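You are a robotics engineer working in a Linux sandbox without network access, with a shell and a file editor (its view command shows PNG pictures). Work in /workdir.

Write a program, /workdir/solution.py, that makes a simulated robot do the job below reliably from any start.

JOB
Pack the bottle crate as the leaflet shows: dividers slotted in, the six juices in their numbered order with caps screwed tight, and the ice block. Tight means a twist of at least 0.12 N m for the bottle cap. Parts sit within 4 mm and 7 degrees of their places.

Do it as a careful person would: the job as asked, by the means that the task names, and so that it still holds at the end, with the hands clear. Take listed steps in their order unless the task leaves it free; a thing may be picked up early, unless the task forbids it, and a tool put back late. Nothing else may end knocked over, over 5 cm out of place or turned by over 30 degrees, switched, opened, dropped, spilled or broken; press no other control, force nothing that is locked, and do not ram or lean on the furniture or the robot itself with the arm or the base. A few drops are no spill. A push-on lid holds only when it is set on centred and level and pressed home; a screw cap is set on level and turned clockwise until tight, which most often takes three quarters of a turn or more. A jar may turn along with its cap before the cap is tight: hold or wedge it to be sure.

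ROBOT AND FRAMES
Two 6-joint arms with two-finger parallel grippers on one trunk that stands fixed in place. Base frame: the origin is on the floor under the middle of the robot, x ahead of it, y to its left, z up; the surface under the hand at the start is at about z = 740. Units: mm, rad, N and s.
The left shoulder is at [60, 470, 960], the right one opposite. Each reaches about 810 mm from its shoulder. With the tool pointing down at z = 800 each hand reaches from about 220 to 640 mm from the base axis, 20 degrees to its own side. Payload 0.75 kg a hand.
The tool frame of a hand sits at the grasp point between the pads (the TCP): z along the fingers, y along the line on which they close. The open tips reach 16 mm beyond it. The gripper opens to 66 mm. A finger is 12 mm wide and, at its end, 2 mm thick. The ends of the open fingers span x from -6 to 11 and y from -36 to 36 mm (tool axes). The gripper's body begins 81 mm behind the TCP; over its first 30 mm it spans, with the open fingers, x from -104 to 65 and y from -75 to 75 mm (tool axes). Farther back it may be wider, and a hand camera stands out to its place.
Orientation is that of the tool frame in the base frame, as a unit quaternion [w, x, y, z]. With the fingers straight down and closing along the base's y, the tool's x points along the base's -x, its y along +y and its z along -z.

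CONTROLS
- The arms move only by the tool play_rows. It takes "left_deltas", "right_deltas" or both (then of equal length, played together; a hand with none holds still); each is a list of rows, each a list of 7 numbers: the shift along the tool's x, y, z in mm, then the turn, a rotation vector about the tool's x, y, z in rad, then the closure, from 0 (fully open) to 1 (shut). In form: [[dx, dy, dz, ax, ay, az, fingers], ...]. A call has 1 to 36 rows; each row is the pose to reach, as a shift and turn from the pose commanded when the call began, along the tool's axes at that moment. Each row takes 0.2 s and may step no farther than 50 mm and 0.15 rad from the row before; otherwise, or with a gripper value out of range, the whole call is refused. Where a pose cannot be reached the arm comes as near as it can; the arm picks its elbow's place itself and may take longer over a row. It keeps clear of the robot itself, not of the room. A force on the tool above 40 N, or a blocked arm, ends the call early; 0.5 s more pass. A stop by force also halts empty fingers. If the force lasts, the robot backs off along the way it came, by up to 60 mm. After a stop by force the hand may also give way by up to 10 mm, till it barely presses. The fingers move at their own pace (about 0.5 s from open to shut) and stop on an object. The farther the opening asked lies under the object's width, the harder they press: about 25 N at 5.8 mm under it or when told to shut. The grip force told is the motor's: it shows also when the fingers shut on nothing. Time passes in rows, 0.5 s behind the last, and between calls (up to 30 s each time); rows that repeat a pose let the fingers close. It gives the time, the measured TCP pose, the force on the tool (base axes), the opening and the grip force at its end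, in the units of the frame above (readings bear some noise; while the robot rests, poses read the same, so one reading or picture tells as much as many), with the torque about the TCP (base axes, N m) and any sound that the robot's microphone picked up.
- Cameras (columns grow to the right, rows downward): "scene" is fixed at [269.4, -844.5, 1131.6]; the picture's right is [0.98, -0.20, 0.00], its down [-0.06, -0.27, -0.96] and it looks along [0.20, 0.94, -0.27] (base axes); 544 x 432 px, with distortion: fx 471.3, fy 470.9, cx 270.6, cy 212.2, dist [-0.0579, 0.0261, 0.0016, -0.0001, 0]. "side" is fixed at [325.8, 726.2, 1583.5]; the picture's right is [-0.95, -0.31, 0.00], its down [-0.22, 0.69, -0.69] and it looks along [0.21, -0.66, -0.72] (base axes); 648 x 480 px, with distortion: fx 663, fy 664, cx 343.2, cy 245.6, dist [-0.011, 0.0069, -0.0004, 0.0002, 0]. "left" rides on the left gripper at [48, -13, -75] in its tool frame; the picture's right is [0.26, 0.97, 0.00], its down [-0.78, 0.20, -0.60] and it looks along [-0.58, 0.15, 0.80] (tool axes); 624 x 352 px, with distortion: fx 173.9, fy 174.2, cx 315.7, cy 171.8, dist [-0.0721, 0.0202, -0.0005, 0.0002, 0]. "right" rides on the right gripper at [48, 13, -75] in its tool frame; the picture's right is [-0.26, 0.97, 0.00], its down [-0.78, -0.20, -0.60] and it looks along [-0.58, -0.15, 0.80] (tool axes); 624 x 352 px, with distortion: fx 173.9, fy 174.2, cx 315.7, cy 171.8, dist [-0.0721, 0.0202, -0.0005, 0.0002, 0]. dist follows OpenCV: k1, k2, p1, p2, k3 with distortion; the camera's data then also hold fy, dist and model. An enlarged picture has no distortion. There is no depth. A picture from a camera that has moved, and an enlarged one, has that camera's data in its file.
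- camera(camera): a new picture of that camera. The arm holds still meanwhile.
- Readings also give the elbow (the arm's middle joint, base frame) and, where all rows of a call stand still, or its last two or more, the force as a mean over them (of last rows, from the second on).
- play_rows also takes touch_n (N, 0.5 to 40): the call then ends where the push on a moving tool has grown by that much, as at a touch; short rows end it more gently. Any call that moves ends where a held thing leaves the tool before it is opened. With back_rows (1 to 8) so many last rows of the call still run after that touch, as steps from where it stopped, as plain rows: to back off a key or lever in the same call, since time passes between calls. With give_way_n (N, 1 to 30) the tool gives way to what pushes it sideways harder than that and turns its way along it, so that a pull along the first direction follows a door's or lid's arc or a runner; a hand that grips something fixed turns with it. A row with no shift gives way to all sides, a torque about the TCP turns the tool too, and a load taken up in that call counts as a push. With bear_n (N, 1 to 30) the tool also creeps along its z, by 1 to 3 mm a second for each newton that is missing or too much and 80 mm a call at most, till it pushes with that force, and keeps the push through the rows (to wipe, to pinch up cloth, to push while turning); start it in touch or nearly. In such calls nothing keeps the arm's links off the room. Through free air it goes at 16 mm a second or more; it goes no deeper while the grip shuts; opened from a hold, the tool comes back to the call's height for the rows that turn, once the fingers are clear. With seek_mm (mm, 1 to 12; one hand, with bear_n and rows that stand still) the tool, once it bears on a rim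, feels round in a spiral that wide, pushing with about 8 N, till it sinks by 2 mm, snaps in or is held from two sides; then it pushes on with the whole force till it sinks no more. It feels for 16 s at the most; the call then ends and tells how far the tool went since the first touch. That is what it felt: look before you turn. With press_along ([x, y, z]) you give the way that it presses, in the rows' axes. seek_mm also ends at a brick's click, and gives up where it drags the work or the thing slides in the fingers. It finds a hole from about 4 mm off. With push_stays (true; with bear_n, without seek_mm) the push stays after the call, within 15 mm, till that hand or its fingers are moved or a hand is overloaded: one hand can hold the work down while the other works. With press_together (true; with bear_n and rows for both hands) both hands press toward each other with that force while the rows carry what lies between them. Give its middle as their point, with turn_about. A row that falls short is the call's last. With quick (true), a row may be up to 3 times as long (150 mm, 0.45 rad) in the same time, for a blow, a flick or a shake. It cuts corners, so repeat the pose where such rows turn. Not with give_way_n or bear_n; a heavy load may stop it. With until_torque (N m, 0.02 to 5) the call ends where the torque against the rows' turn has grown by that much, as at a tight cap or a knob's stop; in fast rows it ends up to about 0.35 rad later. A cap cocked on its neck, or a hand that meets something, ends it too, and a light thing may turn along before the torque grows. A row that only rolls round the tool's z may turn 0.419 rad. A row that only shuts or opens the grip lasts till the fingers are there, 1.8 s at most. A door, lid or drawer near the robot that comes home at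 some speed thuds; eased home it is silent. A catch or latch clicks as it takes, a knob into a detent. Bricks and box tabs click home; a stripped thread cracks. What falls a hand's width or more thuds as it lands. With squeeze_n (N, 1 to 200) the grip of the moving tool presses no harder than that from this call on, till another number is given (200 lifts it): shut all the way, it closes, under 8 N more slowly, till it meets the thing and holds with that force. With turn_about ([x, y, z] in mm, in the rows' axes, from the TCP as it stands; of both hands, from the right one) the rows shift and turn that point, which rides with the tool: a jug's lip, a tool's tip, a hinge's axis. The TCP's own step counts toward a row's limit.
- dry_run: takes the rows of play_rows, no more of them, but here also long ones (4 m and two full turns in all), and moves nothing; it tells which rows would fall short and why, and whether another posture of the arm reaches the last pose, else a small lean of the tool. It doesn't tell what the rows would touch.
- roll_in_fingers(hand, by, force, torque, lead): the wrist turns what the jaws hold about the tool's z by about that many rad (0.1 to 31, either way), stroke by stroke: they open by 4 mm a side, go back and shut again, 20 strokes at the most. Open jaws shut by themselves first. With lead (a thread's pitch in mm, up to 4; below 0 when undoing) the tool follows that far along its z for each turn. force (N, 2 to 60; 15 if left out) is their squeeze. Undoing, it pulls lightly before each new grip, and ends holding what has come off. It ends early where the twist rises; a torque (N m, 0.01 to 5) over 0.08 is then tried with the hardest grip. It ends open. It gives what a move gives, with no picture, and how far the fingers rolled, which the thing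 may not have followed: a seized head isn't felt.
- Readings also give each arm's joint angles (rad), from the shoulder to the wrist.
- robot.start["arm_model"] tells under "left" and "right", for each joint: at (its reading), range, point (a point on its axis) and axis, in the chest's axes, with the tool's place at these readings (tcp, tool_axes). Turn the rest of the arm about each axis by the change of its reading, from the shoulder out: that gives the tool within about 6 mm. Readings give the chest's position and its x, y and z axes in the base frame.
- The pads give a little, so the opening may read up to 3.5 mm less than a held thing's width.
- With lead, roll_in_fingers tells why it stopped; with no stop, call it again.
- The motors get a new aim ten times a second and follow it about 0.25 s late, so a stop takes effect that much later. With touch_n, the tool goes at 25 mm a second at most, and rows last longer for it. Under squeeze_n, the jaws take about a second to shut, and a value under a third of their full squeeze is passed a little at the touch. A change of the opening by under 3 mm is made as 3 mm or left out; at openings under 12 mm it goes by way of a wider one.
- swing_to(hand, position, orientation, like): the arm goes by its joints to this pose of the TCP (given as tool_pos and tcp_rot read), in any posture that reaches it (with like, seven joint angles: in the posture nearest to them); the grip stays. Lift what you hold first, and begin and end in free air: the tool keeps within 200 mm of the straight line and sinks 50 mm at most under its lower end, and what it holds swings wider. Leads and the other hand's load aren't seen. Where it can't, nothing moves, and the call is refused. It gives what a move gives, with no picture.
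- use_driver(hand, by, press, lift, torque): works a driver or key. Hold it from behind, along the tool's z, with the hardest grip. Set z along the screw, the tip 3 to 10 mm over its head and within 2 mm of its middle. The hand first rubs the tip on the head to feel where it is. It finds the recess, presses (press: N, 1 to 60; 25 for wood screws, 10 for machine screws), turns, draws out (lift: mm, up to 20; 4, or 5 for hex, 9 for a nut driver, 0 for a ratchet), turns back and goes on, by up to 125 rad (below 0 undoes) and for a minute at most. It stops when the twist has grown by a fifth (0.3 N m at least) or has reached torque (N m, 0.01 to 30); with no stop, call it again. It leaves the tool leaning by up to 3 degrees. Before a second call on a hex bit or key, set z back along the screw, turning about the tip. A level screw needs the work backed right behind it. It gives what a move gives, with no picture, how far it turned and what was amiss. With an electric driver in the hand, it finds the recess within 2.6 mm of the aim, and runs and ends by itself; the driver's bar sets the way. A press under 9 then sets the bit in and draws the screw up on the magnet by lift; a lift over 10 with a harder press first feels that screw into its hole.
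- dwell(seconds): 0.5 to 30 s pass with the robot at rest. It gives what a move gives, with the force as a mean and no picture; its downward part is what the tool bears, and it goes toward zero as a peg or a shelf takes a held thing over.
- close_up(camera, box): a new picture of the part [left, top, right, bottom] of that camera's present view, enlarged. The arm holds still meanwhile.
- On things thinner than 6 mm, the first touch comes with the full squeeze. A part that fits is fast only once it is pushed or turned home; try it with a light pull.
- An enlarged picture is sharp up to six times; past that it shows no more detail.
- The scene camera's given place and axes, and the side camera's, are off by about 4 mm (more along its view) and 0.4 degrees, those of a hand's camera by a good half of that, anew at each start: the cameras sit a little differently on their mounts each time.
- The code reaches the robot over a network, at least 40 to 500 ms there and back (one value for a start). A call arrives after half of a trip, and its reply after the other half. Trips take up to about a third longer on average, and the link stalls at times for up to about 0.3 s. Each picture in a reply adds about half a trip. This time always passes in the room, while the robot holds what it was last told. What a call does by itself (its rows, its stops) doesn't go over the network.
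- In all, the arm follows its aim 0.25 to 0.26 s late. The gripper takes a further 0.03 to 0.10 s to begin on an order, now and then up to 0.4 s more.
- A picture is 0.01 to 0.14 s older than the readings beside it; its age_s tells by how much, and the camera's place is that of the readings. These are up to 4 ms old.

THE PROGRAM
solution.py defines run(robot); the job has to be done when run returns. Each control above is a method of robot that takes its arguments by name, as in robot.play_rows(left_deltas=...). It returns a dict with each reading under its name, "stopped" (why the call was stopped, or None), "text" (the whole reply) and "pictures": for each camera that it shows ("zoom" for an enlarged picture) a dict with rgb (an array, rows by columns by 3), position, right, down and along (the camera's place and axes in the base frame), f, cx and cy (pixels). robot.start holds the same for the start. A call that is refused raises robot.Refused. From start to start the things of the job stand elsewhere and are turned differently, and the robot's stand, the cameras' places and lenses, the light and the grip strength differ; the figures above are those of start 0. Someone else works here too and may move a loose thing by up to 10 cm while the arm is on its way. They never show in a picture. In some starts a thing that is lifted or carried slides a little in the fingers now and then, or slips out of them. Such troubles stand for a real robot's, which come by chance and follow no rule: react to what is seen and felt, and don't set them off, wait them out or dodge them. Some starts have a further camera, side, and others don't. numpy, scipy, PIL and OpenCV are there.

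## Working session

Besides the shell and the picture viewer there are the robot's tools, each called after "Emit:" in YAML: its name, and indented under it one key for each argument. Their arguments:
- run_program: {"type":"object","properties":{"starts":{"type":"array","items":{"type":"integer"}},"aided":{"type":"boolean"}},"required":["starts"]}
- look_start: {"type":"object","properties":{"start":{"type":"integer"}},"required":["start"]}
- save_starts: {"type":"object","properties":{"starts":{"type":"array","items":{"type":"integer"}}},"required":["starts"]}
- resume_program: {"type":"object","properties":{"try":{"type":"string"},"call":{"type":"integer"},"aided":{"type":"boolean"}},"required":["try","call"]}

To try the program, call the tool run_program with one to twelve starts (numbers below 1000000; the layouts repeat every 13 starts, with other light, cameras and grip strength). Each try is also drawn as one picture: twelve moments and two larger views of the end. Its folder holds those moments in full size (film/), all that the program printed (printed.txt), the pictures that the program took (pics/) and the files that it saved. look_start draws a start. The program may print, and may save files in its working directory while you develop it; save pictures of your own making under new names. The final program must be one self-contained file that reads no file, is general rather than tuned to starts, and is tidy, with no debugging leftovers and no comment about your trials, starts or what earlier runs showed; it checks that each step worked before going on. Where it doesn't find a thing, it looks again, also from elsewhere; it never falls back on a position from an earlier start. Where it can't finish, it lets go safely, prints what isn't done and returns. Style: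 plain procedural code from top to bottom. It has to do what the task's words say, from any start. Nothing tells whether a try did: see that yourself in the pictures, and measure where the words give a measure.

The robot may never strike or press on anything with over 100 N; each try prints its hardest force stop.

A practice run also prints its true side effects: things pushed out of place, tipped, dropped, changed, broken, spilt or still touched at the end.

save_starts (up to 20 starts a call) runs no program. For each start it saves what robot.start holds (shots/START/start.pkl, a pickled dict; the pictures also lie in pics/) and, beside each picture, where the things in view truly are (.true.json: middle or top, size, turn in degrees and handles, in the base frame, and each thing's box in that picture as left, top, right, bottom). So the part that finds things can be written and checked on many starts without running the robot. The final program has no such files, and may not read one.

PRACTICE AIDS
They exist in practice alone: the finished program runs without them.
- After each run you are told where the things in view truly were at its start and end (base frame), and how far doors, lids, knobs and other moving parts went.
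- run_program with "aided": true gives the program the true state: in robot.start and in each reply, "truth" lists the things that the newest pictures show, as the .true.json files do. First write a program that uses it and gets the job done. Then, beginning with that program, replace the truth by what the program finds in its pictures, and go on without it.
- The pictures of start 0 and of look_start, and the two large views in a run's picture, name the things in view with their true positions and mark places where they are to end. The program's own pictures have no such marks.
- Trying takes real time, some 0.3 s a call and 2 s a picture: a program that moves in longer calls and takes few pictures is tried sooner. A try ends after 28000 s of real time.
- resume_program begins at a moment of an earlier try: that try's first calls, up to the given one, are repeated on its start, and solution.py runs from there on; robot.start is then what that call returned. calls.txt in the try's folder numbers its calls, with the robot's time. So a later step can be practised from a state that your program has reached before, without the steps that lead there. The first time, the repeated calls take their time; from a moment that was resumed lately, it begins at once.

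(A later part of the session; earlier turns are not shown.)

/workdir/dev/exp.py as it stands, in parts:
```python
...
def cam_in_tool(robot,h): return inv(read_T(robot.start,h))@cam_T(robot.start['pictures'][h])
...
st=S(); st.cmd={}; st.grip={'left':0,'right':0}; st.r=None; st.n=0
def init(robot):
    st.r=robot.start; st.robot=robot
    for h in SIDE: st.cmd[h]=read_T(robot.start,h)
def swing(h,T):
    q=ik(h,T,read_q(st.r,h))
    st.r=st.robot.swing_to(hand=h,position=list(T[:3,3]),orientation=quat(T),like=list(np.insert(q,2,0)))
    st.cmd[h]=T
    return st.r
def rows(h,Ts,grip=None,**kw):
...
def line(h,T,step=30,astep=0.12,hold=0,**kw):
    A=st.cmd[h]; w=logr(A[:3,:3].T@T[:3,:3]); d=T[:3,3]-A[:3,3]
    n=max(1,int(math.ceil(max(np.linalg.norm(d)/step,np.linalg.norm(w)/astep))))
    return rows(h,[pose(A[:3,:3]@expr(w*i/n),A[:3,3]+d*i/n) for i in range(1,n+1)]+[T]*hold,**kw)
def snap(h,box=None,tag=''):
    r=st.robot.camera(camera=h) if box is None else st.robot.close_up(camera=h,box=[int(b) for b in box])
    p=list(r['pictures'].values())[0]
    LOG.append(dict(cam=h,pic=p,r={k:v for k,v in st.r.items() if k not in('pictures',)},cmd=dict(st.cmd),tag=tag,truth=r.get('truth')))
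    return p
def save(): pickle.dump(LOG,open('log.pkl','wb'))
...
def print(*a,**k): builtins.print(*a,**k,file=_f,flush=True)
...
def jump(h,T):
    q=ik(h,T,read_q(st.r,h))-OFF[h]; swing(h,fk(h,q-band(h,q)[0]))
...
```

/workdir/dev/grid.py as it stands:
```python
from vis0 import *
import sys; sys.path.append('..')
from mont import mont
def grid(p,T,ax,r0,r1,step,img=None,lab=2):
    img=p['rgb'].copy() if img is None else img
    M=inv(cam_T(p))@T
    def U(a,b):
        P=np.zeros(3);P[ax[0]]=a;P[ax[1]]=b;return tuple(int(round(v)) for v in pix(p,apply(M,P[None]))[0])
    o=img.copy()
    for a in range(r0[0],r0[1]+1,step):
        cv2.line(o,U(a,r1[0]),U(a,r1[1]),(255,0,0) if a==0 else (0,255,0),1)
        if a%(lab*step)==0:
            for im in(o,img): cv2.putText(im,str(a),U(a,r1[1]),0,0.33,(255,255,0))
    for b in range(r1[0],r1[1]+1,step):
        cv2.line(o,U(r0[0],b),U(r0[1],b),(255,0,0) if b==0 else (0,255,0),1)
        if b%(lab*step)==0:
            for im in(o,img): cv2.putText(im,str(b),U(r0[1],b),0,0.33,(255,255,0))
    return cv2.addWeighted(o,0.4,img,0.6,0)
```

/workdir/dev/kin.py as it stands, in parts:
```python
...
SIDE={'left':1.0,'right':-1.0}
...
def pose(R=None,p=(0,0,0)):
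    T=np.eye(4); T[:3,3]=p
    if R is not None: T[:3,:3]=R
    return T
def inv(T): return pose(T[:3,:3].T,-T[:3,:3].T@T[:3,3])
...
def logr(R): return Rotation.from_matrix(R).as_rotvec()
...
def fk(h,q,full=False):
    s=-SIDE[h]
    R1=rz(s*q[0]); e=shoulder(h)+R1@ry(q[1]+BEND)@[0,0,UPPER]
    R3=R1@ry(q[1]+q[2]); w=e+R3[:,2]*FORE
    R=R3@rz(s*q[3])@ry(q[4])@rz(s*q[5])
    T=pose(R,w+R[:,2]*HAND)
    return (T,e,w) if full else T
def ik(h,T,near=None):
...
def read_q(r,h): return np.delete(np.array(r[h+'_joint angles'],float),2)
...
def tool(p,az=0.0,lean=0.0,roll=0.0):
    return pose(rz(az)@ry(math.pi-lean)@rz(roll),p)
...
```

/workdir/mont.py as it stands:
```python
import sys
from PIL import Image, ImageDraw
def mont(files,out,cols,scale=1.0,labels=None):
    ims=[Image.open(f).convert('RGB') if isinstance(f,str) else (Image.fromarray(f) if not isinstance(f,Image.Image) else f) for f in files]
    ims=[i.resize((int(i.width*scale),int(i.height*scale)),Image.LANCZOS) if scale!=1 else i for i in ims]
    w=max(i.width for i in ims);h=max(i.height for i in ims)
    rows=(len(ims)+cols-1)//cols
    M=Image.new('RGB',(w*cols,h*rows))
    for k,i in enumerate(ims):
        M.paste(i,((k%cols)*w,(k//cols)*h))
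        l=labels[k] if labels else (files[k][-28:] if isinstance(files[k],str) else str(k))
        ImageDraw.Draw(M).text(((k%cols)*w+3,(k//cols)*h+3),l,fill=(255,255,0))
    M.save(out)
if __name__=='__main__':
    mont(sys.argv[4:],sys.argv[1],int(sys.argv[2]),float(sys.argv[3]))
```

Emit:
run_program:
  starts: [0]

```text
start 0: the program ran to its end; ended at 23 s after 28 calls; force stops 0; side effects: none; picture: runs/007_start0/film.png
truly, at the start (base frame, mm): bottle crate middle [534.0, 115.0, 773.0], turned -81.0 degrees; long divider middle [673.0, -109.0, 775.0], turned -97.0 degrees; short divider middle [601.0, -100.0, 775.0], turned -97.0 degrees; short divider middle [637.0, -104.0, 775.0], turned -97.0 degrees; ice block middle [375.0, 202.0, 784.0], turned 69.0 degrees; juice bottle middle [460.0, 304.0, 804.0], turned -113.0 degrees; juice bottle middle [659.0, 149.0, 804.0], turned -120.0 degrees; juice bottle middle [662.0, 376.0, 804.0], turned 92.0 degrees; juice bottle middle [623.0, 304.0, 804.0], turned -6.0 degrees; juice bottle middle [303.0, 249.0, 804.0], turned -87.0 degrees; juice bottle middle [552.0, 287.0, 804.0], turned -13.0 degrees; bottle cap middle [452.0, -168.0, 748.0], turned -1.0 degrees; bottle cap middle [372.0, -19.0, 748.0], turned 37.0 degrees; bottle cap middle [361.0, 62.0, 748.0], turned 12.0 degrees; bottle cap middle [678.0, -262.0, 748.0], turned -79.0 degrees; bottle cap middle [536.0, -217.0, 748.0], turned 158.0 degrees
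truly, at the end (base frame, mm): bottle crate middle [534.0, 115.0, 773.0], turned -81.0 degrees; long divider middle [673.0, -109.0, 775.0], turned -97.0 degrees; short divider middle [601.0, -100.0, 775.0], turned -97.0 degrees; short divider middle [637.0, -104.0, 775.0], turned -97.0 degrees; ice block middle [375.0, 202.0, 784.0], turned 69.0 degrees; juice bottle middle [460.0, 304.0, 804.0], turned -113.0 degrees; juice bottle middle [659.0, 149.0, 804.0], turned -120.0 degrees; juice bottle middle [662.0, 376.0, 804.0], turned 92.0 degrees; juice bottle middle [623.0, 304.0, 804.0], turned -6.0 degrees; juice bottle middle [303.0, 249.0, 804.0], turned -87.0 degrees; juice bottle middle [552.0, 287.0, 804.0], turned -13.0 degrees; bottle cap middle [452.0, -168.0, 748.0], turned -1.0 degrees; bottle cap middle [372.0, -19.0, 748.0], turned 37.0 degrees; bottle cap middle [361.0, 62.0, 748.0], turned 12.0 degrees; bottle cap middle [678.0, -262.0, 748.0], turned -79.0 degrees; bottle cap middle [536.0, -217.0, 748.0], turned 158.0 degrees
```

```bash
cd /workdir/dev; cat > g1.py <<'E'
from grid import *
OFF=np.array([-19.85,0,-1.44,57.84,3.52,35])/1000
L=pickle.load(open('../runs/007_start0/log.pkl','rb'));ims=[]
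for i in range(6):
    l=L[i];p=l['pic'];T=fk('right',read_q(l['r'],'right')+OFF)
    p['rgb']=(255*(p['rgb']/255.)**0.55).astype(np.uint8)
    ax=(0 if i<2 else 1,2)
    ims.append(grid(p,T,ax,(-120,120),(-200,20),20) if i%2==0 else grid(p,T,ax,(-60,60),(-80,20),10))
mont(ims[::2]+ims[1::2],'../m.png',3,1.15)
E
python3 g1.py
```

```text
(no output)
```

View /workdir/m.png

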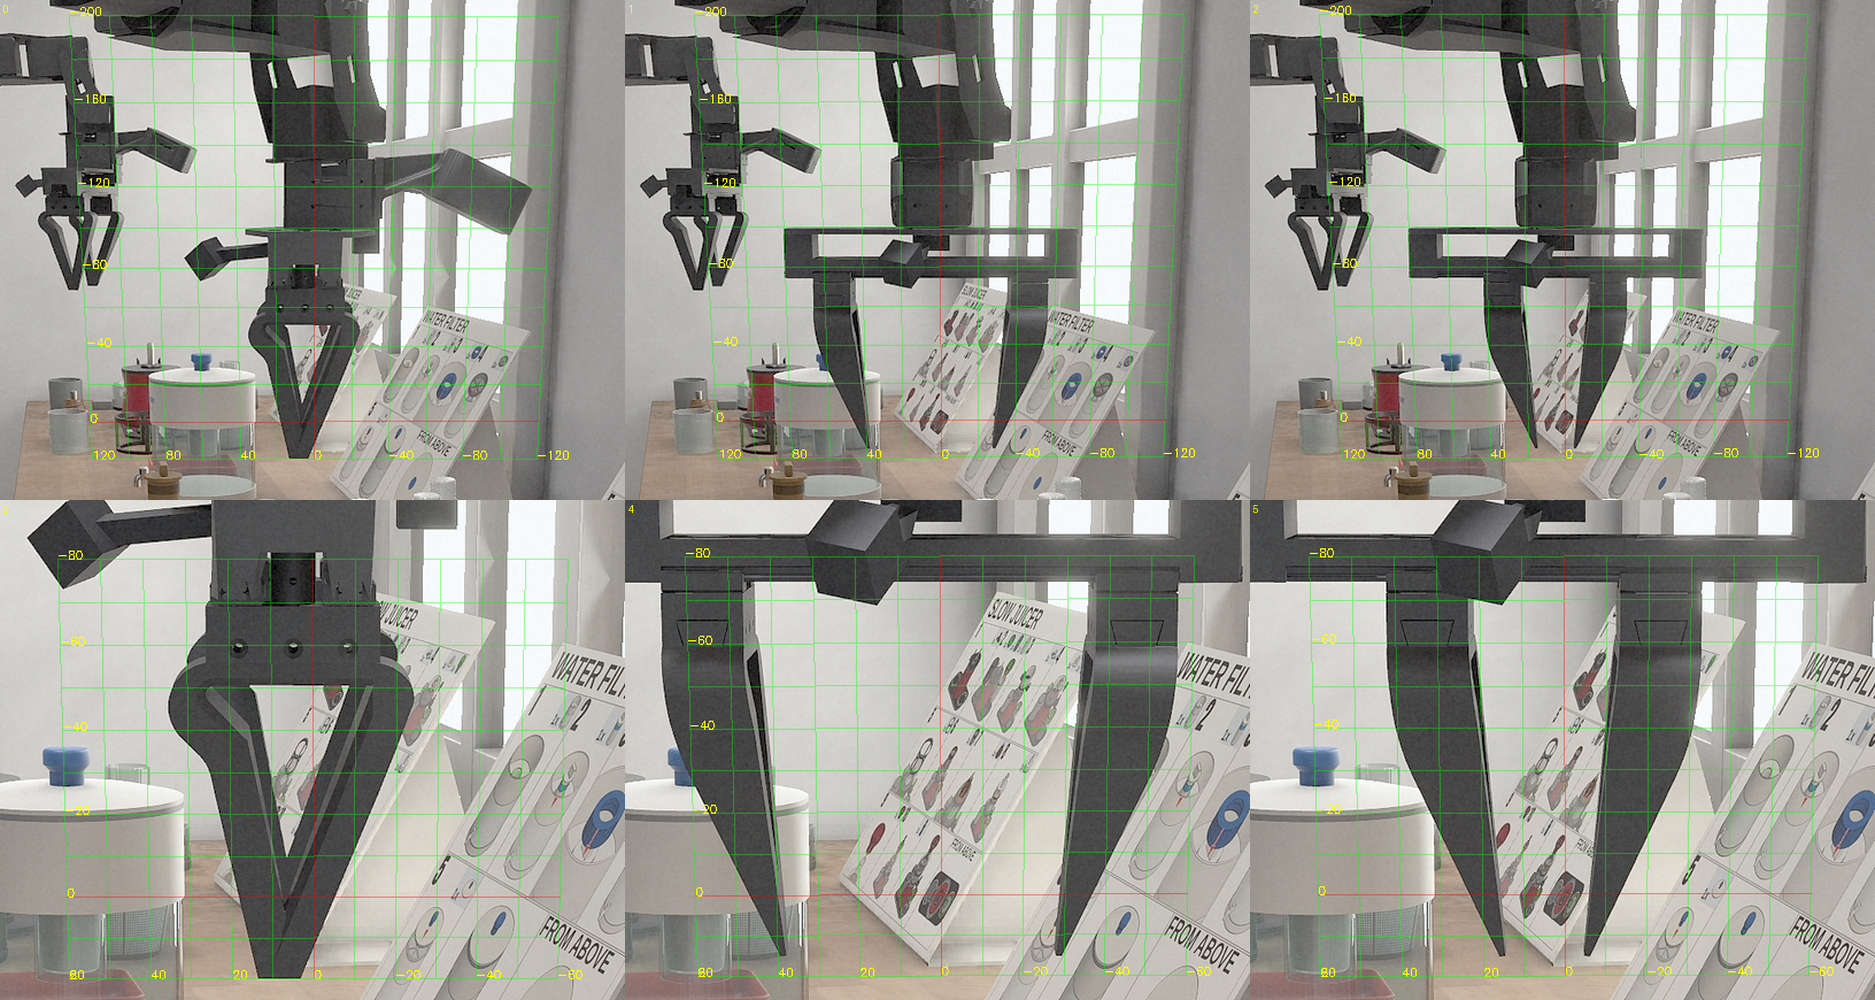

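```bash
cd /workdir/dev; cat > g2.py <<'E'
from grid import *
L=pickle.load(open('../runs/007_start0/log.pkl','rb'));ims=[];print(len(L))
for l in L[6:-6]: ims.append(l['pic']['rgb'])
S=L[-6:]
def facing(X):
    p=S[0]['pic'];d=np.array(X)-p['position'];return pose(rz(math.atan2(d[1],d[0])),X)
ims.append(grid(S[1]['pic'],facing([303,249,740]),(1,2),(-40,40),(0,140),10))
ims.append(grid(S[2]['pic'],facing([303,249,740]),(1,2),(-30,30),(80,135),5))
ims.append(S[3]['pic']['rgb']);ims.append(S[4]['pic']['rgb'])
mont(ims,'../m.png',3)
E
python3 g2.py
```

```text
13
```

View /workdir/m.png

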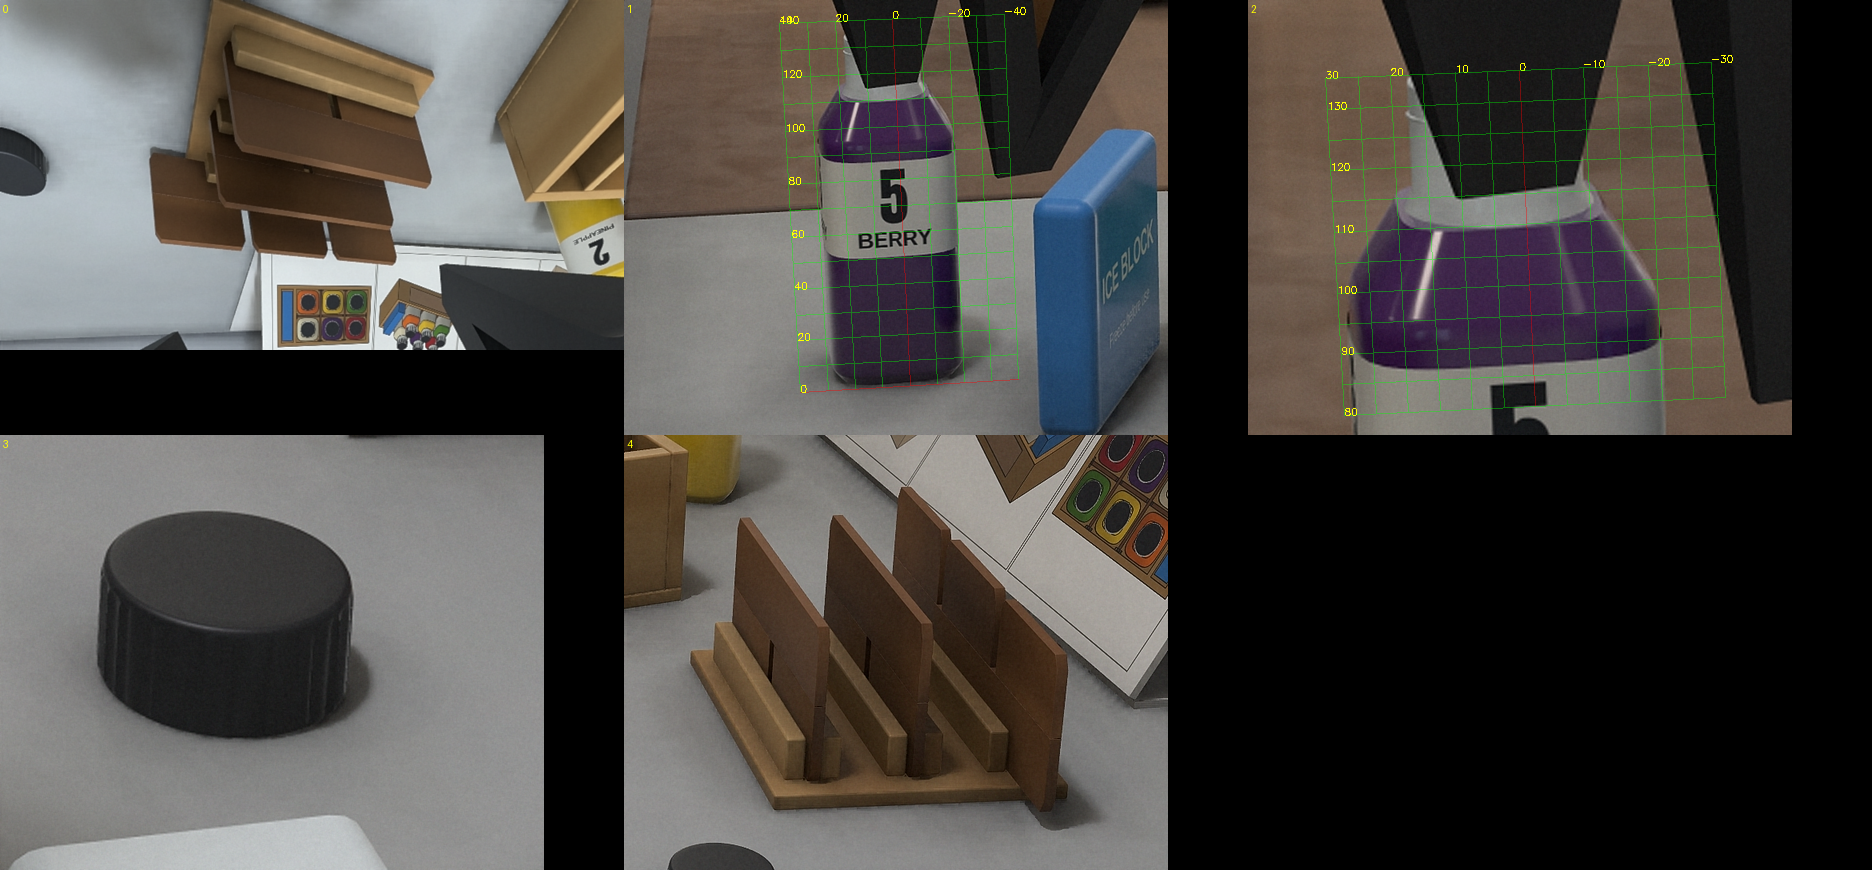

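```bash
cd /workdir/dev; cat > c1.py <<'E'
from vis0 import *
np.set_printoptions(precision=4,suppress=True,linewidth=170)
for run in ('004_start0','004_start13'):
  A=pickle.load(open(run+'.pkl','rb'))
  for h in SIDE:
    L=[a for a in A if a['h']==h]
    X=np.array([np.r_[a['C'][:3,3],logr(a['C'][:3,:3])] for a in L]);print(h,X.mean(0),X.std(0))
    Y=np.array([(inv(fk(h,a['q']))@a['Tr'])[:3,3] for a in L]);print('  fk vs read',Y.mean(0),Y.std(0))
E
python3 c1.py
cat > ../solution.py <<'E'
import sys; sys.path.insert(0,'/workdir/dev')
from exp import *
def view(h,X,az,lean,dist,roll=0):
    C=cam_in_tool(st.robot,h);R=tool([0,0,0],az,lean,roll);ray=np.array([0,-0.5,1.0]); ray*=dist/np.linalg.norm(ray)
    return pose(R[:3,:3],np.array(X)-(R@C@np.append(ray,1))[:3])
def run(robot):
    init(robot)
    for h in SIDE:
        T=st.cmd[h].copy();T[2,3]=max(T[2,3],1050);line(h,T)
    for h in SIDE:
        s=SIDE[h];swing(h,tool([260,430*s,1070],-0.25*s))
    snap('scene');
    for h in SIDE:
        s=SIDE[h]
        for x,y,az,lean in ((360,330,0,0),(610,330,-0.1,0.3),(610,90,-0.5,0.45),(360,90,-0.3,0)):
            T=view(h,[x,y*s,740],az*s,lean,400)
            print(T[:3,3],ik(h,T))
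            jump(h,T);snap(h,[123,0,507,216],'survey')
        swing(h,tool([260,430*s,1070],-0.25*s));snap(h,[215,100,415,212],tag='fing')
        rows(h,[st.cmd[h]]*2,grip=0.6);snap(h,[215,100,415,212],tag='fing')
    save()
E
```

```text
left [ 47.5127 -12.4381 -74.5841  -0.5438  -0.419    1.2649] [0.3631 0.2532 0.1954 0.0008 0.0009 0.0008]
  fk vs read [-0.0649 -0.0296  0.0756] [0.2892 0.2601 0.3271]
right [ 47.3493  12.3483 -75.4624  -0.4484  -0.5832   1.7596] [0.238  0.3181 0.1691 0.0009 0.0011 0.0007]
  fk vs read [-0.0982  0.036   0.0255] [0.4134 0.3113 0.3199]
left [ 47.4102 -12.3399 -74.4593  -0.5434  -0.4205   1.2658] [0.4441 0.3102 0.2055 0.001  0.0013 0.001 ]
  fk vs read [-0.0327  0.0276 -0.0478] [0.2304 0.2724 0.4131]
right [ 47.235   12.2694 -75.484   -0.4469  -0.585    1.7594] [0.2276 0.4163 0.1942 0.0016 0.0014 0.0008]
  fk vs read [-0.1743  0.0646 -0.025 ] [0.3484 0.3587 0.4113]
```

Emit:
run_program:
  starts: [14,15,16,17,18,19,7,8,9,10,11,12]

```text
start 14: the program ran to its end; ended at 28 s after 29 calls; force stops 0; side effects: none; picture: runs/008_start14/film.png
truly, at the start (base frame, mm): bottle crate middle [387.0, -65.0, 773.0], turned 174.0 degrees; long divider middle [654.0, -290.0, 775.0], turned -99.0 degrees; short divider middle [583.0, -279.0, 775.0], turned -99.0 degrees; short divider middle [618.0, -284.0, 775.0], turned -99.0 degrees; ice block middle [581.0, -64.0, 784.0], turned -1.0 degrees; juice bottle middle [609.0, 224.0, 804.0], turned 17.0 degrees; juice bottle middle [645.0, -149.0, 804.0], turned 95.0 degrees; juice bottle middle [418.0, 128.0, 804.0], turned -145.0 degrees; juice bottle middle [639.0, 42.0, 804.0], turned 119.0 degrees; juice bottle middle [592.0, 143.0, 804.0], turned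 53.0 degrees; juice bottle middle [331.0, 217.0, 804.0], turned -93.0 degrees; bottle cap middle [522.0, -212.0, 748.0], turned -10.0 degrees; bottle cap middle [458.0, -228.0, 748.0], turned -30.0 degrees; bottle cap middle [516.0, -295.0, 748.0], turned -20.0 degrees; bottle cap middle [539.0, 21.0, 748.0], turned -82.0 degrees; bottle cap middle [277.0, -227.0, 748.0], turned 27.0 degrees
truly, at the end (base frame, mm): bottle crate middle [387.0, -65.0, 773.0], turned 174.0 degrees; long divider middle [654.0, -290.0, 775.0], turned -99.0 degrees; short divider middle [583.0, -279.0, 775.0], turned -99.0 degrees; short divider middle [618.0, -284.0, 775.0], turned -99.0 degrees; ice block middle [581.0, -64.0, 784.0], turned -1.0 degrees; juice bottle middle [609.0, 224.0, 804.0], turned 17.0 degrees; juice bottle middle [645.0, -149.0, 804.0], turned 95.0 degrees; juice bottle middle [418.0, 128.0, 804.0], turned -145.0 degrees; juice bottle middle [639.0, 42.0, 804.0], turned 119.0 degrees; juice bottle middle [592.0, 143.0, 804.0], turned 53.0 degrees; juice bottle middle [331.0, 217.0, 804.0], turned -93.0 degrees; bottle cap middle [522.0, -212.0, 748.0], turned -10.0 degrees; bottle cap middle [458.0, -228.0, 748.0], turned -30.0 degrees; bottle cap middle [516.0, -295.0, 748.0], turned -20.0 degrees; bottle cap middle [539.0, 21.0, 748.0], turned -82.0 degrees; bottle cap middle [277.0, -227.0, 748.0], turned 27.0 degrees

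start 15: the program ran to its end; ended at 23 s after 29 calls; force stops 0; side effects: none; picture: runs/008_start15/film.png
truly, at the start (base frame, mm): bottle crate middle [536.0, -14.0, 773.0], turned -95.0 degrees; long divider middle [697.0, -311.0, 775.0], turned -85.0 degrees; short divider middle [626.0, -318.0, 775.0], turned -85.0 degrees; short divider middle [662.0, -314.0, 775.0], turned -85.0 degrees; ice block middle [643.0, -13.0, 784.0], turned 93.0 degrees; juice bottle middle [398.0, 60.0, 804.0], turned -39.0 degrees; juice bottle middle [452.0, 237.0, 804.0], turned -104.0 degrees; juice bottle middle [272.0, 223.0, 804.0], turned -147.0 degrees; juice bottle middle [670.0, 170.0, 804.0], turned -76.0 degrees; juice bottle middle [550.0, 174.0, 804.0], turned 97.0 degrees; juice bottle middle [667.0, 91.0, 804.0], turned 104.0 degrees; bottle cap middle [507.0, -185.0, 748.0], turned -84.0 degrees; bottle cap middle [339.0, -266.0, 748.0], turned 26.0 degrees; bottle cap middle [423.0, -181.0, 748.0], turned -77.0 degrees; bottle cap middle [315.0, -148.0, 748.0], turned -50.0 degrees; bottle cap middle [362.0, -77.0, 748.0], turned -27.0 degrees
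truly, at the end (base frame, mm): bottle crate middle [536.0, -14.0, 773.0], turned -95.0 degrees; long divider middle [697.0, -311.0, 775.0], turned -85.0 degrees; short divider middle [626.0, -318.0, 775.0], turned -85.0 degrees; short divider middle [662.0, -314.0, 775.0], turned -85.0 degrees; ice block middle [643.0, -13.0, 784.0], turned 93.0 degrees; juice bottle middle [398.0, 60.0, 804.0], turned -39.0 degrees; juice bottle middle [452.0, 237.0, 804.0], turned -104.0 degrees; juice bottle middle [272.0, 223.0, 804.0], turned -147.0 degrees; juice bottle middle [670.0, 170.0, 804.0], turned -76.0 degrees; juice bottle middle [550.0, 174.0, 804.0], turned 97.0 degrees; juice bottle middle [667.0, 91.0, 804.0], turned 104.0 degrees; bottle cap middle [507.0, -185.0, 748.0], turned -84.0 degrees; bottle cap middle [339.0, -266.0, 748.0], turned 26.0 degrees; bottle cap middle [423.0, -181.0, 748.0], turned -77.0 degrees; bottle cap middle [315.0, -148.0, 748.0], turned -50.0 degrees; bottle cap middle [362.0, -77.0, 748.0], turned -27.0 degrees

start 16: the program ran to its end; ended at 23 s after 29 calls; force stops 0; side effects: none; picture: runs/008_start16/film.png
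truly, at the start (base frame, mm): bottle crate middle [539.0, -22.0, 773.0], turned -89.0 degrees; long divider middle [663.0, -258.0, 775.0], turned -99.0 degrees; short divider middle [592.0, -247.0, 775.0], turned -99.0 degrees; short divider middle [628.0, -253.0, 775.0], turned -99.0 degrees; ice block middle [644.0, -52.0, 784.0], turned -93.0 degrees; juice bottle middle [680.0, 184.0, 804.0], turned -82.0 degrees; juice bottle middle [376.0, 173.0, 804.0], turned 26.0 degrees; juice bottle middle [583.0, 214.0, 804.0], turned 118.0 degrees; juice bottle middle [472.0, 156.0, 804.0], turned -16.0 degrees; juice bottle middle [400.0, 64.0, 804.0], turned 75.0 degrees; juice bottle middle [385.0, 281.0, 804.0], turned 16.0 degrees; bottle cap middle [273.0, -57.0, 748.0], turned -177.0 degrees; bottle cap middle [410.0, -287.0, 748.0], turned -170.0 degrees; bottle cap middle [370.0, -225.0, 748.0], turned -93.0 degrees; bottle cap middle [320.0, 21.0, 748.0], turned 106.0 degrees; bottle cap middle [431.0, -54.0, 748.0], turned -41.0 degrees
truly, at the end (base frame, mm): bottle crate middle [539.0, -22.0, 773.0], turned -89.0 degrees; long divider middle [663.0, -258.0, 775.0], turned -99.0 degrees; short divider middle [592.0, -247.0, 775.0], turned -99.0 degrees; short divider middle [628.0, -253.0, 775.0], turned -99.0 degrees; ice block middle [644.0, -52.0, 784.0], turned -93.0 degrees; juice bottle middle [680.0, 184.0, 804.0], turned -82.0 degrees; juice bottle middle [376.0, 173.0, 804.0], turned 26.0 degrees; juice bottle middle [583.0, 214.0, 804.0], turned 118.0 degrees; juice bottle middle [472.0, 156.0, 804.0], turned -16.0 degrees; juice bottle middle [400.0, 64.0, 804.0], turned 75.0 degrees; juice bottle middle [385.0, 281.0, 804.0], turned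 16.0 degrees; bottle cap middle [273.0, -57.0, 748.0], turned -177.0 degrees; bottle cap middle [410.0, -287.0, 748.0], turned -170.0 degrees; bottle cap middle [370.0, -225.0, 748.0], turned -93.0 degrees; bottle cap middle [320.0, 21.0, 748.0], turned 106.0 degrees; bottle cap middle [431.0, -54.0, 748.0], turned -41.0 degrees

start 17: the program ran to its end; ended at 27 s after 29 calls; force stops 0; side effects: none; picture: runs/008_start17/film.png
truly, at the start (base frame, mm): bottle crate middle [571.0, 6.0, 773.0], turned -173.0 degrees; long divider middle [679.0, -211.0, 775.0], turned -78.0 degrees; short divider middle [609.0, -227.0, 775.0], turned -78.0 degrees; short divider middle [644.0, -219.0, 775.0], turned -78.0 degrees; ice block middle [506.0, -176.0, 784.0], turned 104.0 degrees; juice bottle middle [588.0, 250.0, 804.0], turned -10.0 degrees; juice bottle middle [319.0, 339.0, 804.0], turned 64.0 degrees; juice bottle middle [314.0, 214.0, 804.0], turned -43.0 degrees; juice bottle middle [608.0, 326.0, 804.0], turned 64.0 degrees; juice bottle middle [689.0, 284.0, 804.0], turned -158.0 degrees; juice bottle middle [466.0, 273.0, 804.0], turned 71.0 degrees; bottle cap middle [678.0, 142.0, 748.0], turned 128.0 degrees; bottle cap middle [341.0, -198.0, 748.0], turned 162.0 degrees; bottle cap middle [387.0, -73.0, 748.0], turned 13.0 degrees; bottle cap middle [410.0, 169.0, 748.0], turned -71.0 degrees; bottle cap middle [499.0, 157.0, 748.0], turned 91.0 degrees
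truly, at the end (base frame, mm): bottle crate middle [571.0, 6.0, 773.0], turned -173.0 degrees; long divider middle [679.0, -211.0, 775.0], turned -78.0 degrees; short divider middle [609.0, -227.0, 775.0], turned -78.0 degrees; short divider middle [644.0, -219.0, 775.0], turned -78.0 degrees; ice block middle [506.0, -176.0, 784.0], turned 104.0 degrees; juice bottle middle [588.0, 250.0, 804.0], turned -10.0 degrees; juice bottle middle [319.0, 339.0, 804.0], turned 64.0 degrees; juice bottle middle [314.0, 214.0, 804.0], turned -43.0 degrees; juice bottle middle [608.0, 326.0, 804.0], turned 64.0 degrees; juice bottle middle [689.0, 284.0, 804.0], turned -158.0 degrees; juice bottle middle [466.0, 273.0, 804.0], turned 71.0 degrees; bottle cap middle [678.0, 142.0, 748.0], turned 128.0 degrees; bottle cap middle [341.0, -198.0, 748.0], turned 162.0 degrees; bottle cap middle [387.0, -73.0, 748.0], turned 13.0 degrees; bottle cap middle [410.0, 169.0, 748.0], turned -71.0 degrees; bottle cap middle [499.0, 157.0, 748.0], turned 91.0 degrees

start 18: the program ran to its end; ended at 23 s after 29 calls; force stops 0; side effects: none; picture: runs/008_start18/film.png
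truly, at the start (base frame, mm): bottle crate middle [522.0, 42.0, 773.0], turned -92.0 degrees; long divider middle [661.0, -187.0, 775.0], turned -89.0 degrees; short divider middle [589.0, -188.0, 775.0], turned -89.0 degrees; short divider middle [625.0, -187.0, 775.0], turned -89.0 degrees; ice block middle [672.0, -39.0, 784.0], turned 173.0 degrees; juice bottle middle [720.0, 348.0, 804.0], turned 112.0 degrees; juice bottle middle [569.0, 281.0, 804.0], turned -80.0 degrees; juice bottle middle [367.0, 150.0, 804.0], turned -117.0 degrees; juice bottle middle [475.0, 275.0, 804.0], turned 83.0 degrees; juice bottle middle [401.0, 50.0, 804.0], turned 61.0 degrees; juice bottle middle [375.0, 235.0, 804.0], turned -98.0 degrees; bottle cap middle [515.0, -135.0, 748.0], turned -8.0 degrees; bottle cap middle [528.0, -197.0, 748.0], turned 126.0 degrees; bottle cap middle [330.0, 19.0, 748.0], turned 86.0 degrees; bottle cap middle [249.0, -192.0, 748.0], turned -15.0 degrees; bottle cap middle [464.0, -258.0, 748.0], turned 132.0 degrees
truly, at the end (base frame, mm): bottle crate middle [522.0, 42.0, 773.0], turned -92.0 degrees; long divider middle [661.0, -187.0, 775.0], turned -89.0 degrees; short divider middle [589.0, -188.0, 775.0], turned -89.0 degrees; short divider middle [625.0, -187.0, 775.0], turned -89.0 degrees; ice block middle [672.0, -39.0, 784.0], turned 173.0 degrees; juice bottle middle [720.0, 348.0, 804.0], turned 112.0 degrees; juice bottle middle [569.0, 281.0, 804.0], turned -80.0 degrees; juice bottle middle [367.0, 150.0, 804.0], turned -117.0 degrees; juice bottle middle [475.0, 275.0, 804.0], turned 83.0 degrees; juice bottle middle [401.0, 50.0, 804.0], turned 61.0 degrees; juice bottle middle [375.0, 235.0, 804.0], turned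 -98.0 degrees; bottle cap middle [515.0, -135.0, 748.0], turned -8.0 degrees; bottle cap middle [528.0, -197.0, 748.0], turned 126.0 degrees; bottle cap middle [330.0, 19.0, 748.0], turned 86.0 degrees; bottle cap middle [249.0, -192.0, 748.0], turned -15.0 degrees; bottle cap middle [464.0, -258.0, 748.0], turned 132.0 degrees

start 19: the program ran to its end; ended at 27 s after 29 calls; force stops 0; side effects: none; picture: runs/008_start19/film.png
truly, at the start (base frame, mm): bottle crate middle [514.0, -11.0, 773.0], turned -97.0 degrees; long divider middle [617.0, -205.0, 775.0], turned -84.0 degrees; short divider middle [545.0, -212.0, 775.0], turned -84.0 degrees; short divider middle [581.0, -209.0, 775.0], turned -84.0 degrees; ice block middle [690.0, -344.0, 784.0], turned -163.0 degrees; juice bottle middle [550.0, 184.0, 804.0], turned -98.0 degrees; juice bottle middle [335.0, 71.0, 804.0], turned 160.0 degrees; juice bottle middle [335.0, 151.0, 804.0], turned 62.0 degrees; juice bottle middle [447.0, 189.0, 804.0], turned 128.0 degrees; juice bottle middle [614.0, 271.0, 804.0], turned -143.0 degrees; juice bottle middle [633.0, 181.0, 804.0], turned 7.0 degrees; bottle cap middle [408.0, -103.0, 748.0], turned 0.0 degrees; bottle cap middle [352.0, -30.0, 748.0], turned -36.0 degrees; bottle cap middle [325.0, -213.0, 748.0], turned 11.0 degrees; bottle cap middle [640.0, 74.0, 748.0], turned 156.0 degrees; bottle cap middle [461.0, -304.0, 748.0], turned -134.0 degrees
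truly, at the end (base frame, mm): bottle crate middle [514.0, -11.0, 773.0], turned -97.0 degrees; long divider middle [617.0, -205.0, 775.0], turned -84.0 degrees; short divider middle [545.0, -212.0, 775.0], turned -84.0 degrees; short divider middle [581.0, -209.0, 775.0], turned -84.0 degrees; ice block middle [690.0, -344.0, 784.0], turned -163.0 degrees; juice bottle middle [550.0, 184.0, 804.0], turned -98.0 degrees; juice bottle middle [335.0, 71.0, 804.0], turned 160.0 degrees; juice bottle middle [335.0, 151.0, 804.0], turned 62.0 degrees; juice bottle middle [447.0, 189.0, 804.0], turned 128.0 degrees; juice bottle middle [614.0, 271.0, 804.0], turned -143.0 degrees; juice bottle middle [633.0, 181.0, 804.0], turned 7.0 degrees; bottle cap middle [408.0, -103.0, 748.0], turned 0.0 degrees; bottle cap middle [352.0, -30.0, 748.0], turned -36.0 degrees; bottle cap middle [325.0, -213.0, 748.0], turned 11.0 degrees; bottle cap middle [640.0, 74.0, 748.0], turned 156.0 degrees; bottle cap middle [461.0, -304.0, 748.0], turned -134.0 degrees

start 7: the program ran to its end; ended at 25 s after 29 calls; force stops 0; side effects: none; picture: runs/008_start7/film.png
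truly, at the start (base frame, mm): bottle crate middle [530.0, 160.0, 773.0], turned -90.0 degrees; long divider middle [649.0, -65.0, 775.0], turned -64.0 degrees; short divider middle [584.0, -97.0, 775.0], turned -64.0 degrees; short divider middle [617.0, -81.0, 775.0], turned -64.0 degrees; ice block middle [675.0, 262.0, 784.0], turned 79.0 degrees; juice bottle middle [536.0, 340.0, 804.0], turned -28.0 degrees; juice bottle middle [532.0, 437.0, 804.0], turned 145.0 degrees; juice bottle middle [349.0, 129.0, 804.0], turned 120.0 degrees; juice bottle middle [330.0, 439.0, 804.0], turned 62.0 degrees; juice bottle middle [639.0, 106.0, 804.0], turned -67.0 degrees; juice bottle middle [353.0, 261.0, 804.0], turned 22.0 degrees; bottle cap middle [466.0, 14.0, 748.0], turned 22.0 degrees; bottle cap middle [370.0, -206.0, 748.0], turned -102.0 degrees; bottle cap middle [655.0, -231.0, 748.0], turned 61.0 degrees; bottle cap middle [421.0, 171.0, 748.0], turned -168.0 degrees; bottle cap middle [372.0, 62.0, 748.0], turned 84.0 degrees
truly, at the end (base frame, mm): bottle crate middle [530.0, 160.0, 773.0], turned -90.0 degrees; long divider middle [649.0, -65.0, 775.0], turned -64.0 degrees; short divider middle [584.0, -97.0, 775.0], turned -64.0 degrees; short divider middle [617.0, -81.0, 775.0], turned -64.0 degrees; ice block middle [675.0, 262.0, 784.0], turned 79.0 degrees; juice bottle middle [536.0, 340.0, 804.0], turned -28.0 degrees; juice bottle middle [532.0, 437.0, 804.0], turned 145.0 degrees; juice bottle middle [349.0, 129.0, 804.0], turned 120.0 degrees; juice bottle middle [330.0, 439.0, 804.0], turned 62.0 degrees; juice bottle middle [639.0, 106.0, 804.0], turned -67.0 degrees; juice bottle middle [353.0, 261.0, 804.0], turned 22.0 degrees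; bottle cap middle [466.0, 14.0, 748.0], turned 22.0 degrees; bottle cap middle [370.0, -206.0, 748.0], turned -102.0 degrees; bottle cap middle [655.0, -231.0, 748.0], turned 61.0 degrees; bottle cap middle [421.0, 171.0, 748.0], turned -168.0 degrees; bottle cap middle [372.0, 62.0, 748.0], turned 84.0 degrees

start 8: the program ran to its end; ended at 22 s after 29 calls; force stops 0; side effects: none; picture: runs/008_start8/film.png
truly, at the start (base frame, mm): bottle crate middle [517.0, -5.0, 773.0], turned -95.0 degrees; long divider middle [602.0, -311.0, 775.0], turned -73.0 degrees; short divider middle [533.0, -333.0, 775.0], turned -73.0 degrees; short divider middle [568.0, -322.0, 775.0], turned -73.0 degrees; ice block middle [510.0, -173.0, 784.0], turned -16.0 degrees; juice bottle middle [478.0, 196.0, 804.0], turned -129.0 degrees; juice bottle middle [341.0, 181.0, 804.0], turned 55.0 degrees; juice bottle middle [347.0, 81.0, 804.0], turned -97.0 degrees; juice bottle middle [607.0, 187.0, 804.0], turned 88.0 degrees; juice bottle middle [391.0, 261.0, 804.0], turned 24.0 degrees; juice bottle middle [682.0, 242.0, 804.0], turned 141.0 degrees; bottle cap middle [278.0, -189.0, 748.0], turned 95.0 degrees; bottle cap middle [432.0, -279.0, 748.0], turned -59.0 degrees; bottle cap middle [439.0, -357.0, 748.0], turned 84.0 degrees; bottle cap middle [626.0, 39.0, 748.0], turned 76.0 degrees; bottle cap middle [636.0, -114.0, 748.0], turned 70.0 degrees
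truly, at the end (base frame, mm): bottle crate middle [517.0, -5.0, 773.0], turned -95.0 degrees; long divider middle [602.0, -311.0, 775.0], turned -73.0 degrees; short divider middle [533.0, -333.0, 775.0], turned -73.0 degrees; short divider middle [568.0, -322.0, 775.0], turned -73.0 degrees; ice block middle [510.0, -173.0, 784.0], turned -16.0 degrees; juice bottle middle [478.0, 196.0, 804.0], turned -129.0 degrees; juice bottle middle [341.0, 181.0, 804.0], turned 55.0 degrees; juice bottle middle [347.0, 81.0, 804.0], turned -97.0 degrees; juice bottle middle [607.0, 187.0, 804.0], turned 88.0 degrees; juice bottle middle [391.0, 261.0, 804.0], turned 24.0 degrees; juice bottle middle [682.0, 242.0, 804.0], turned 141.0 degrees; bottle cap middle [278.0, -189.0, 748.0], turned 95.0 degrees; bottle cap middle [432.0, -279.0, 748.0], turned -59.0 degrees; bottle cap middle [439.0, -357.0, 748.0], turned 84.0 degrees; bottle cap middle [626.0, 39.0, 748.0], turned 76.0 degrees; bottle cap middle [636.0, -114.0, 748.0], turned 70.0 degrees

start 9: the program ran to its end; ended at 29 s after 29 calls; force stops 0; side effects: none; picture: runs/008_start9/film.png
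truly, at the start (base frame, mm): bottle crate middle [516.0, 124.0, 773.0], turned -84.0 degrees; long divider middle [662.0, -64.0, 775.0], turned -85.0 degrees; short divider middle [590.0, -71.0, 775.0], turned -85.0 degrees; short divider middle [626.0, -68.0, 775.0], turned -85.0 degrees; ice block middle [655.0, 164.0, 784.0], turned -77.0 degrees; juice bottle middle [539.0, 344.0, 804.0], turned -123.0 degrees; juice bottle middle [635.0, 352.0, 804.0], turned 32.0 degrees; juice bottle middle [716.0, 426.0, 804.0], turned 12.0 degrees; juice bottle middle [608.0, 439.0, 804.0], turned 134.0 degrees; juice bottle middle [441.0, 314.0, 804.0], turned 116.0 degrees; juice bottle middle [271.0, 260.0, 804.0], turned 128.0 degrees; bottle cap middle [342.0, 178.0, 748.0], turned 116.0 degrees; bottle cap middle [237.0, -40.0, 748.0], turned 68.0 degrees; bottle cap middle [319.0, 60.0, 748.0], turned 43.0 degrees; bottle cap middle [514.0, -162.0, 748.0], turned -69.0 degrees; bottle cap middle [386.0, 90.0, 748.0], turned 14.0 degrees
truly, at the end (base frame, mm): bottle crate middle [516.0, 124.0, 773.0], turned -84.0 degrees; long divider middle [662.0, -64.0, 775.0], turned -85.0 degrees; short divider middle [590.0, -71.0, 775.0], turned -85.0 degrees; short divider middle [626.0, -68.0, 775.0], turned -85.0 degrees; ice block middle [655.0, 164.0, 784.0], turned -77.0 degrees; juice bottle middle [539.0, 344.0, 804.0], turned -123.0 degrees; juice bottle middle [635.0, 352.0, 804.0], turned 32.0 degrees; juice bottle middle [716.0, 426.0, 804.0], turned 12.0 degrees; juice bottle middle [608.0, 439.0, 804.0], turned 134.0 degrees; juice bottle middle [441.0, 314.0, 804.0], turned 116.0 degrees; juice bottle middle [271.0, 260.0, 804.0], turned 128.0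 degrees; bottle cap middle [342.0, 178.0, 748.0], turned 116.0 degrees; bottle cap middle [237.0, -40.0, 748.0], turned 68.0 degrees; bottle cap middle [319.0, 60.0, 748.0], turned 43.0 degrees; bottle cap middle [514.0, -162.0, 748.0], turned -69.0 degrees; bottle cap middle [386.0, 90.0, 748.0], turned 14.0 degrees

start 10: the program ran to its end; ended at 31 s after 29 calls; force stops 0; side effects: none; picture: runs/008_start10/film.png
truly, at the start (base frame, mm): bottle crate middle [573.0, 170.0, 773.0], turned 178.0 degrees; long divider middle [594.0, -175.0, 775.0], turned -105.0 degrees; short divider middle [524.0, -157.0, 775.0], turned -105.0 degrees; short divider middle [559.0, -166.0, 775.0], turned -105.0 degrees; ice block middle [775.0, 401.0, 784.0], turned 27.0 degrees; juice bottle middle [391.0, 215.0, 804.0], turned -103.0 degrees; juice bottle middle [413.0, 89.0, 804.0], turned 83.0 degrees; juice bottle middle [468.0, 8.0, 804.0], turned 121.0 degrees; juice bottle middle [357.0, 342.0, 804.0], turned 66.0 degrees; juice bottle middle [540.0, 349.0, 804.0], turned -160.0 degrees; juice bottle middle [673.0, 306.0, 804.0], turned 52.0 degrees; bottle cap middle [295.0, 125.0, 748.0], turned -119.0 degrees; bottle cap middle [623.0, -55.0, 748.0], turned -26.0 degrees; bottle cap middle [378.0, -62.0, 748.0], turned 8.0 degrees; bottle cap middle [358.0, 152.0, 748.0], turned 82.0 degrees; bottle cap middle [386.0, 29.0, 748.0], turned 93.0 degrees
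truly, at the end (base frame, mm): bottle crate middle [573.0, 170.0, 773.0], turned 178.0 degrees; long divider middle [594.0, -175.0, 775.0], turned -105.0 degrees; short divider middle [524.0, -157.0, 775.0], turned -105.0 degrees; short divider middle [559.0, -166.0, 775.0], turned -105.0 degrees; ice block middle [775.0, 401.0, 784.0], turned 27.0 degrees; juice bottle middle [391.0, 215.0, 804.0], turned -103.0 degrees; juice bottle middle [413.0, 89.0, 804.0], turned 83.0 degrees; juice bottle middle [468.0, 8.0, 804.0], turned 121.0 degrees; juice bottle middle [357.0, 342.0, 804.0], turned 66.0 degrees; juice bottle middle [540.0, 349.0, 804.0], turned -160.0 degrees; juice bottle middle [673.0, 306.0, 804.0], turned 52.0 degrees; bottle cap middle [295.0, 125.0, 748.0], turned -119.0 degrees; bottle cap middle [623.0, -55.0, 748.0], turned -26.0 degrees; bottle cap middle [378.0, -62.0, 748.0], turned 8.0 degrees; bottle cap middle [358.0, 152.0, 748.0], turned 82.0 degrees; bottle cap middle [386.0, 29.0, 748.0], turned 93.0 degrees

start 11: the program ran to its end; ended at 23 s after 29 calls; force stops 0; side effects: none; picture: runs/008_start11/film.png
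truly, at the start (base frame, mm): bottle crate middle [492.0, -92.0, 773.0], turned 91.0 degrees; long divider middle [645.0, -322.0, 775.0], turned -98.0 degrees; short divider middle [574.0, -312.0, 775.0], turned -98.0 degrees; short divider middle [610.0, -317.0, 775.0], turned -98.0 degrees; ice block middle [631.0, -48.0, 784.0], turned -159.0 degrees; juice bottle middle [618.0, 152.0, 804.0], turned 116.0 degrees; juice bottle middle [375.0, 93.0, 804.0], turned 159.0 degrees; juice bottle middle [653.0, 34.0, 804.0], turned -97.0 degrees; juice bottle middle [681.0, 238.0, 804.0], turned -85.0 degrees; juice bottle middle [458.0, 97.0, 804.0], turned -168.0 degrees; juice bottle middle [515.0, 253.0, 804.0], turned 42.0 degrees; bottle cap middle [343.0, -288.0, 748.0], turned -57.0 degrees; bottle cap middle [649.0, -113.0, 748.0], turned 165.0 degrees; bottle cap middle [491.0, -248.0, 748.0], turned 64.0 degrees; bottle cap middle [388.0, -398.0, 748.0], turned -172.0 degrees; bottle cap middle [499.0, -336.0, 748.0], turned -137.0 degrees
truly, at the end (base frame, mm): bottle crate middle [492.0, -92.0, 773.0], turned 91.0 degrees; long divider middle [645.0, -322.0, 775.0], turned -98.0 degrees; short divider middle [574.0, -312.0, 775.0], turned -98.0 degrees; short divider middle [610.0, -317.0, 775.0], turned -98.0 degrees; ice block middle [631.0, -48.0, 784.0], turned -159.0 degrees; juice bottle middle [618.0, 152.0, 804.0], turned 116.0 degrees; juice bottle middle [375.0, 93.0, 804.0], turned 159.0 degrees; juice bottle middle [653.0, 34.0, 804.0], turned -97.0 degrees; juice bottle middle [681.0, 238.0, 804.0], turned -85.0 degrees; juice bottle middle [458.0, 97.0, 804.0], turned -168.0 degrees; juice bottle middle [515.0, 253.0, 804.0],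 turned 42.0 degrees; bottle cap middle [343.0, -288.0, 748.0], turned -57.0 degrees; bottle cap middle [649.0, -113.0, 748.0], turned 165.0 degrees; bottle cap middle [491.0, -248.0, 748.0], turned 64.0 degrees; bottle cap middle [388.0, -398.0, 748.0], turned -172.0 degrees; bottle cap middle [499.0, -336.0, 748.0], turned -137.0 degrees

start 12: the program ran to its end; ended at 23 s after 29 calls; force stops 0; side effects: none; picture: runs/008_start12/film.png
truly, at the start (base frame, mm): bottle crate middle [447.0, 55.0, 773.0], turned 17.0 degrees; long divider middle [612.0, -299.0, 775.0], turned -77.0 degrees; short divider middle [542.0, -315.0, 775.0], turned -77.0 degrees; short divider middle [577.0, -307.0, 775.0], turned -77.0 degrees; ice block middle [663.0, -64.0, 784.0], turned 8.0 degrees; juice bottle middle [532.0, 300.0, 804.0], turned -59.0 degrees; juice bottle middle [622.0, 112.0, 804.0], turned 95.0 degrees; juice bottle middle [328.0, 243.0, 804.0], turned 35.0 degrees; juice bottle middle [672.0, 204.0, 804.0], turned -15.0 degrees; juice bottle middle [589.0, 215.0, 804.0], turned -167.0 degrees; juice bottle middle [462.0, 204.0, 804.0], turned 135.0 degrees; bottle cap middle [599.0, -152.0, 748.0], turned 112.0 degrees; bottle cap middle [659.0, -133.0, 748.0], turned -46.0 degrees; bottle cap middle [473.0, -73.0, 748.0], turned -100.0 degrees; bottle cap middle [487.0, -185.0, 748.0], turned 123.0 degrees; bottle cap middle [364.0, -304.0, 748.0], turned -128.0 degrees
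truly, at the end (base frame, mm): bottle crate middle [447.0, 55.0, 773.0], turned 17.0 degrees; long divider middle [612.0, -299.0, 775.0], turned -77.0 degrees; short divider middle [542.0, -315.0, 775.0], turned -77.0 degrees; short divider middle [577.0, -307.0, 775.0], turned -77.0 degrees; ice block middle [663.0, -64.0, 784.0], turned 8.0 degrees; juice bottle middle [532.0, 300.0, 804.0], turned -59.0 degrees; juice bottle middle [622.0, 112.0, 804.0], turned 95.0 degrees; juice bottle middle [328.0, 243.0, 804.0], turned 35.0 degrees; juice bottle middle [672.0, 204.0, 804.0], turned -15.0 degrees; juice bottle middle [589.0, 215.0, 804.0], turned -167.0 degrees; juice bottle middle [462.0, 204.0, 804.0], turned 135.0 degrees; bottle cap middle [599.0, -152.0, 748.0], turned 112.0 degrees; bottle cap middle [659.0, -133.0, 748.0], turned -46.0 degrees; bottle cap middle [473.0, -73.0, 748.0], turned -100.0 degrees; bottle cap middle [487.0, -185.0, 748.0], turned 123.0 degrees; bottle cap middle [364.0, -304.0, 748.0], turned -128.0 degrees
```

```bash
cd /workdir; ls -l --time-style=full-iso runs/008*/printed.txt | awk '{print $7}' | cut -c1-8 | tr '\n' ' '; ls -l --time-style=full-iso runs/008*/solution.py | awk '{print $7}' | cut -c1-8| tr '\n' ' '; cat runs/008_start10/out.txt; python3 mont.py m.png 4 0.75 $(ls runs/008_start10/pics/*zoom.png | sed -n '1,4p;7,10p') $(ls runs/008_start19/pics/*zoom.png | sed -n '1,4p;7,10p')
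```

```text
11:15:58 11:15:56 11:16:23 11:16:50 11:16:54 11:15:58 11:16:54 11:16:51 11:16:21 11:16:24 11:16:24 11:15:58 11:15:57 11:15:56 11:16:22 11:16:49 11:16:54 11:15:58 11:16:53 11:16:51 11:16:21 11:16:23 11:16:23 11:15:58 [ 339.7  324.5 1059.2] [ 0.5 -0.1  1.7 -0.   1.5  0.5]
[ 496.3  335.8 1039. ] [ 0.3  0.1  1.5 -0.1  1.2  0.2]
[ 469.4  160.5 1018.6] [ 0.7  0.2  1.5 -0.1  1.   0.2]
[ 339.    90.7 1059.2] [ 0.9  0.4  1.  -0.   1.7  0.6]
[ 339.7 -324.9 1058.2] [ 0.5 -0.1  1.7 -0.   1.5  0.5]
[ 496.7 -336.2 1038. ] [ 0.3  0.1  1.5 -0.1  1.2  0.2]
[ 470.1 -160.6 1017.7] [ 0.7  0.2  1.5 -0.1  1.   0.2]
[ 339.1  -91.1 1058.2] [ 0.9  0.4  1.  -0.   1.7  0.6]
```

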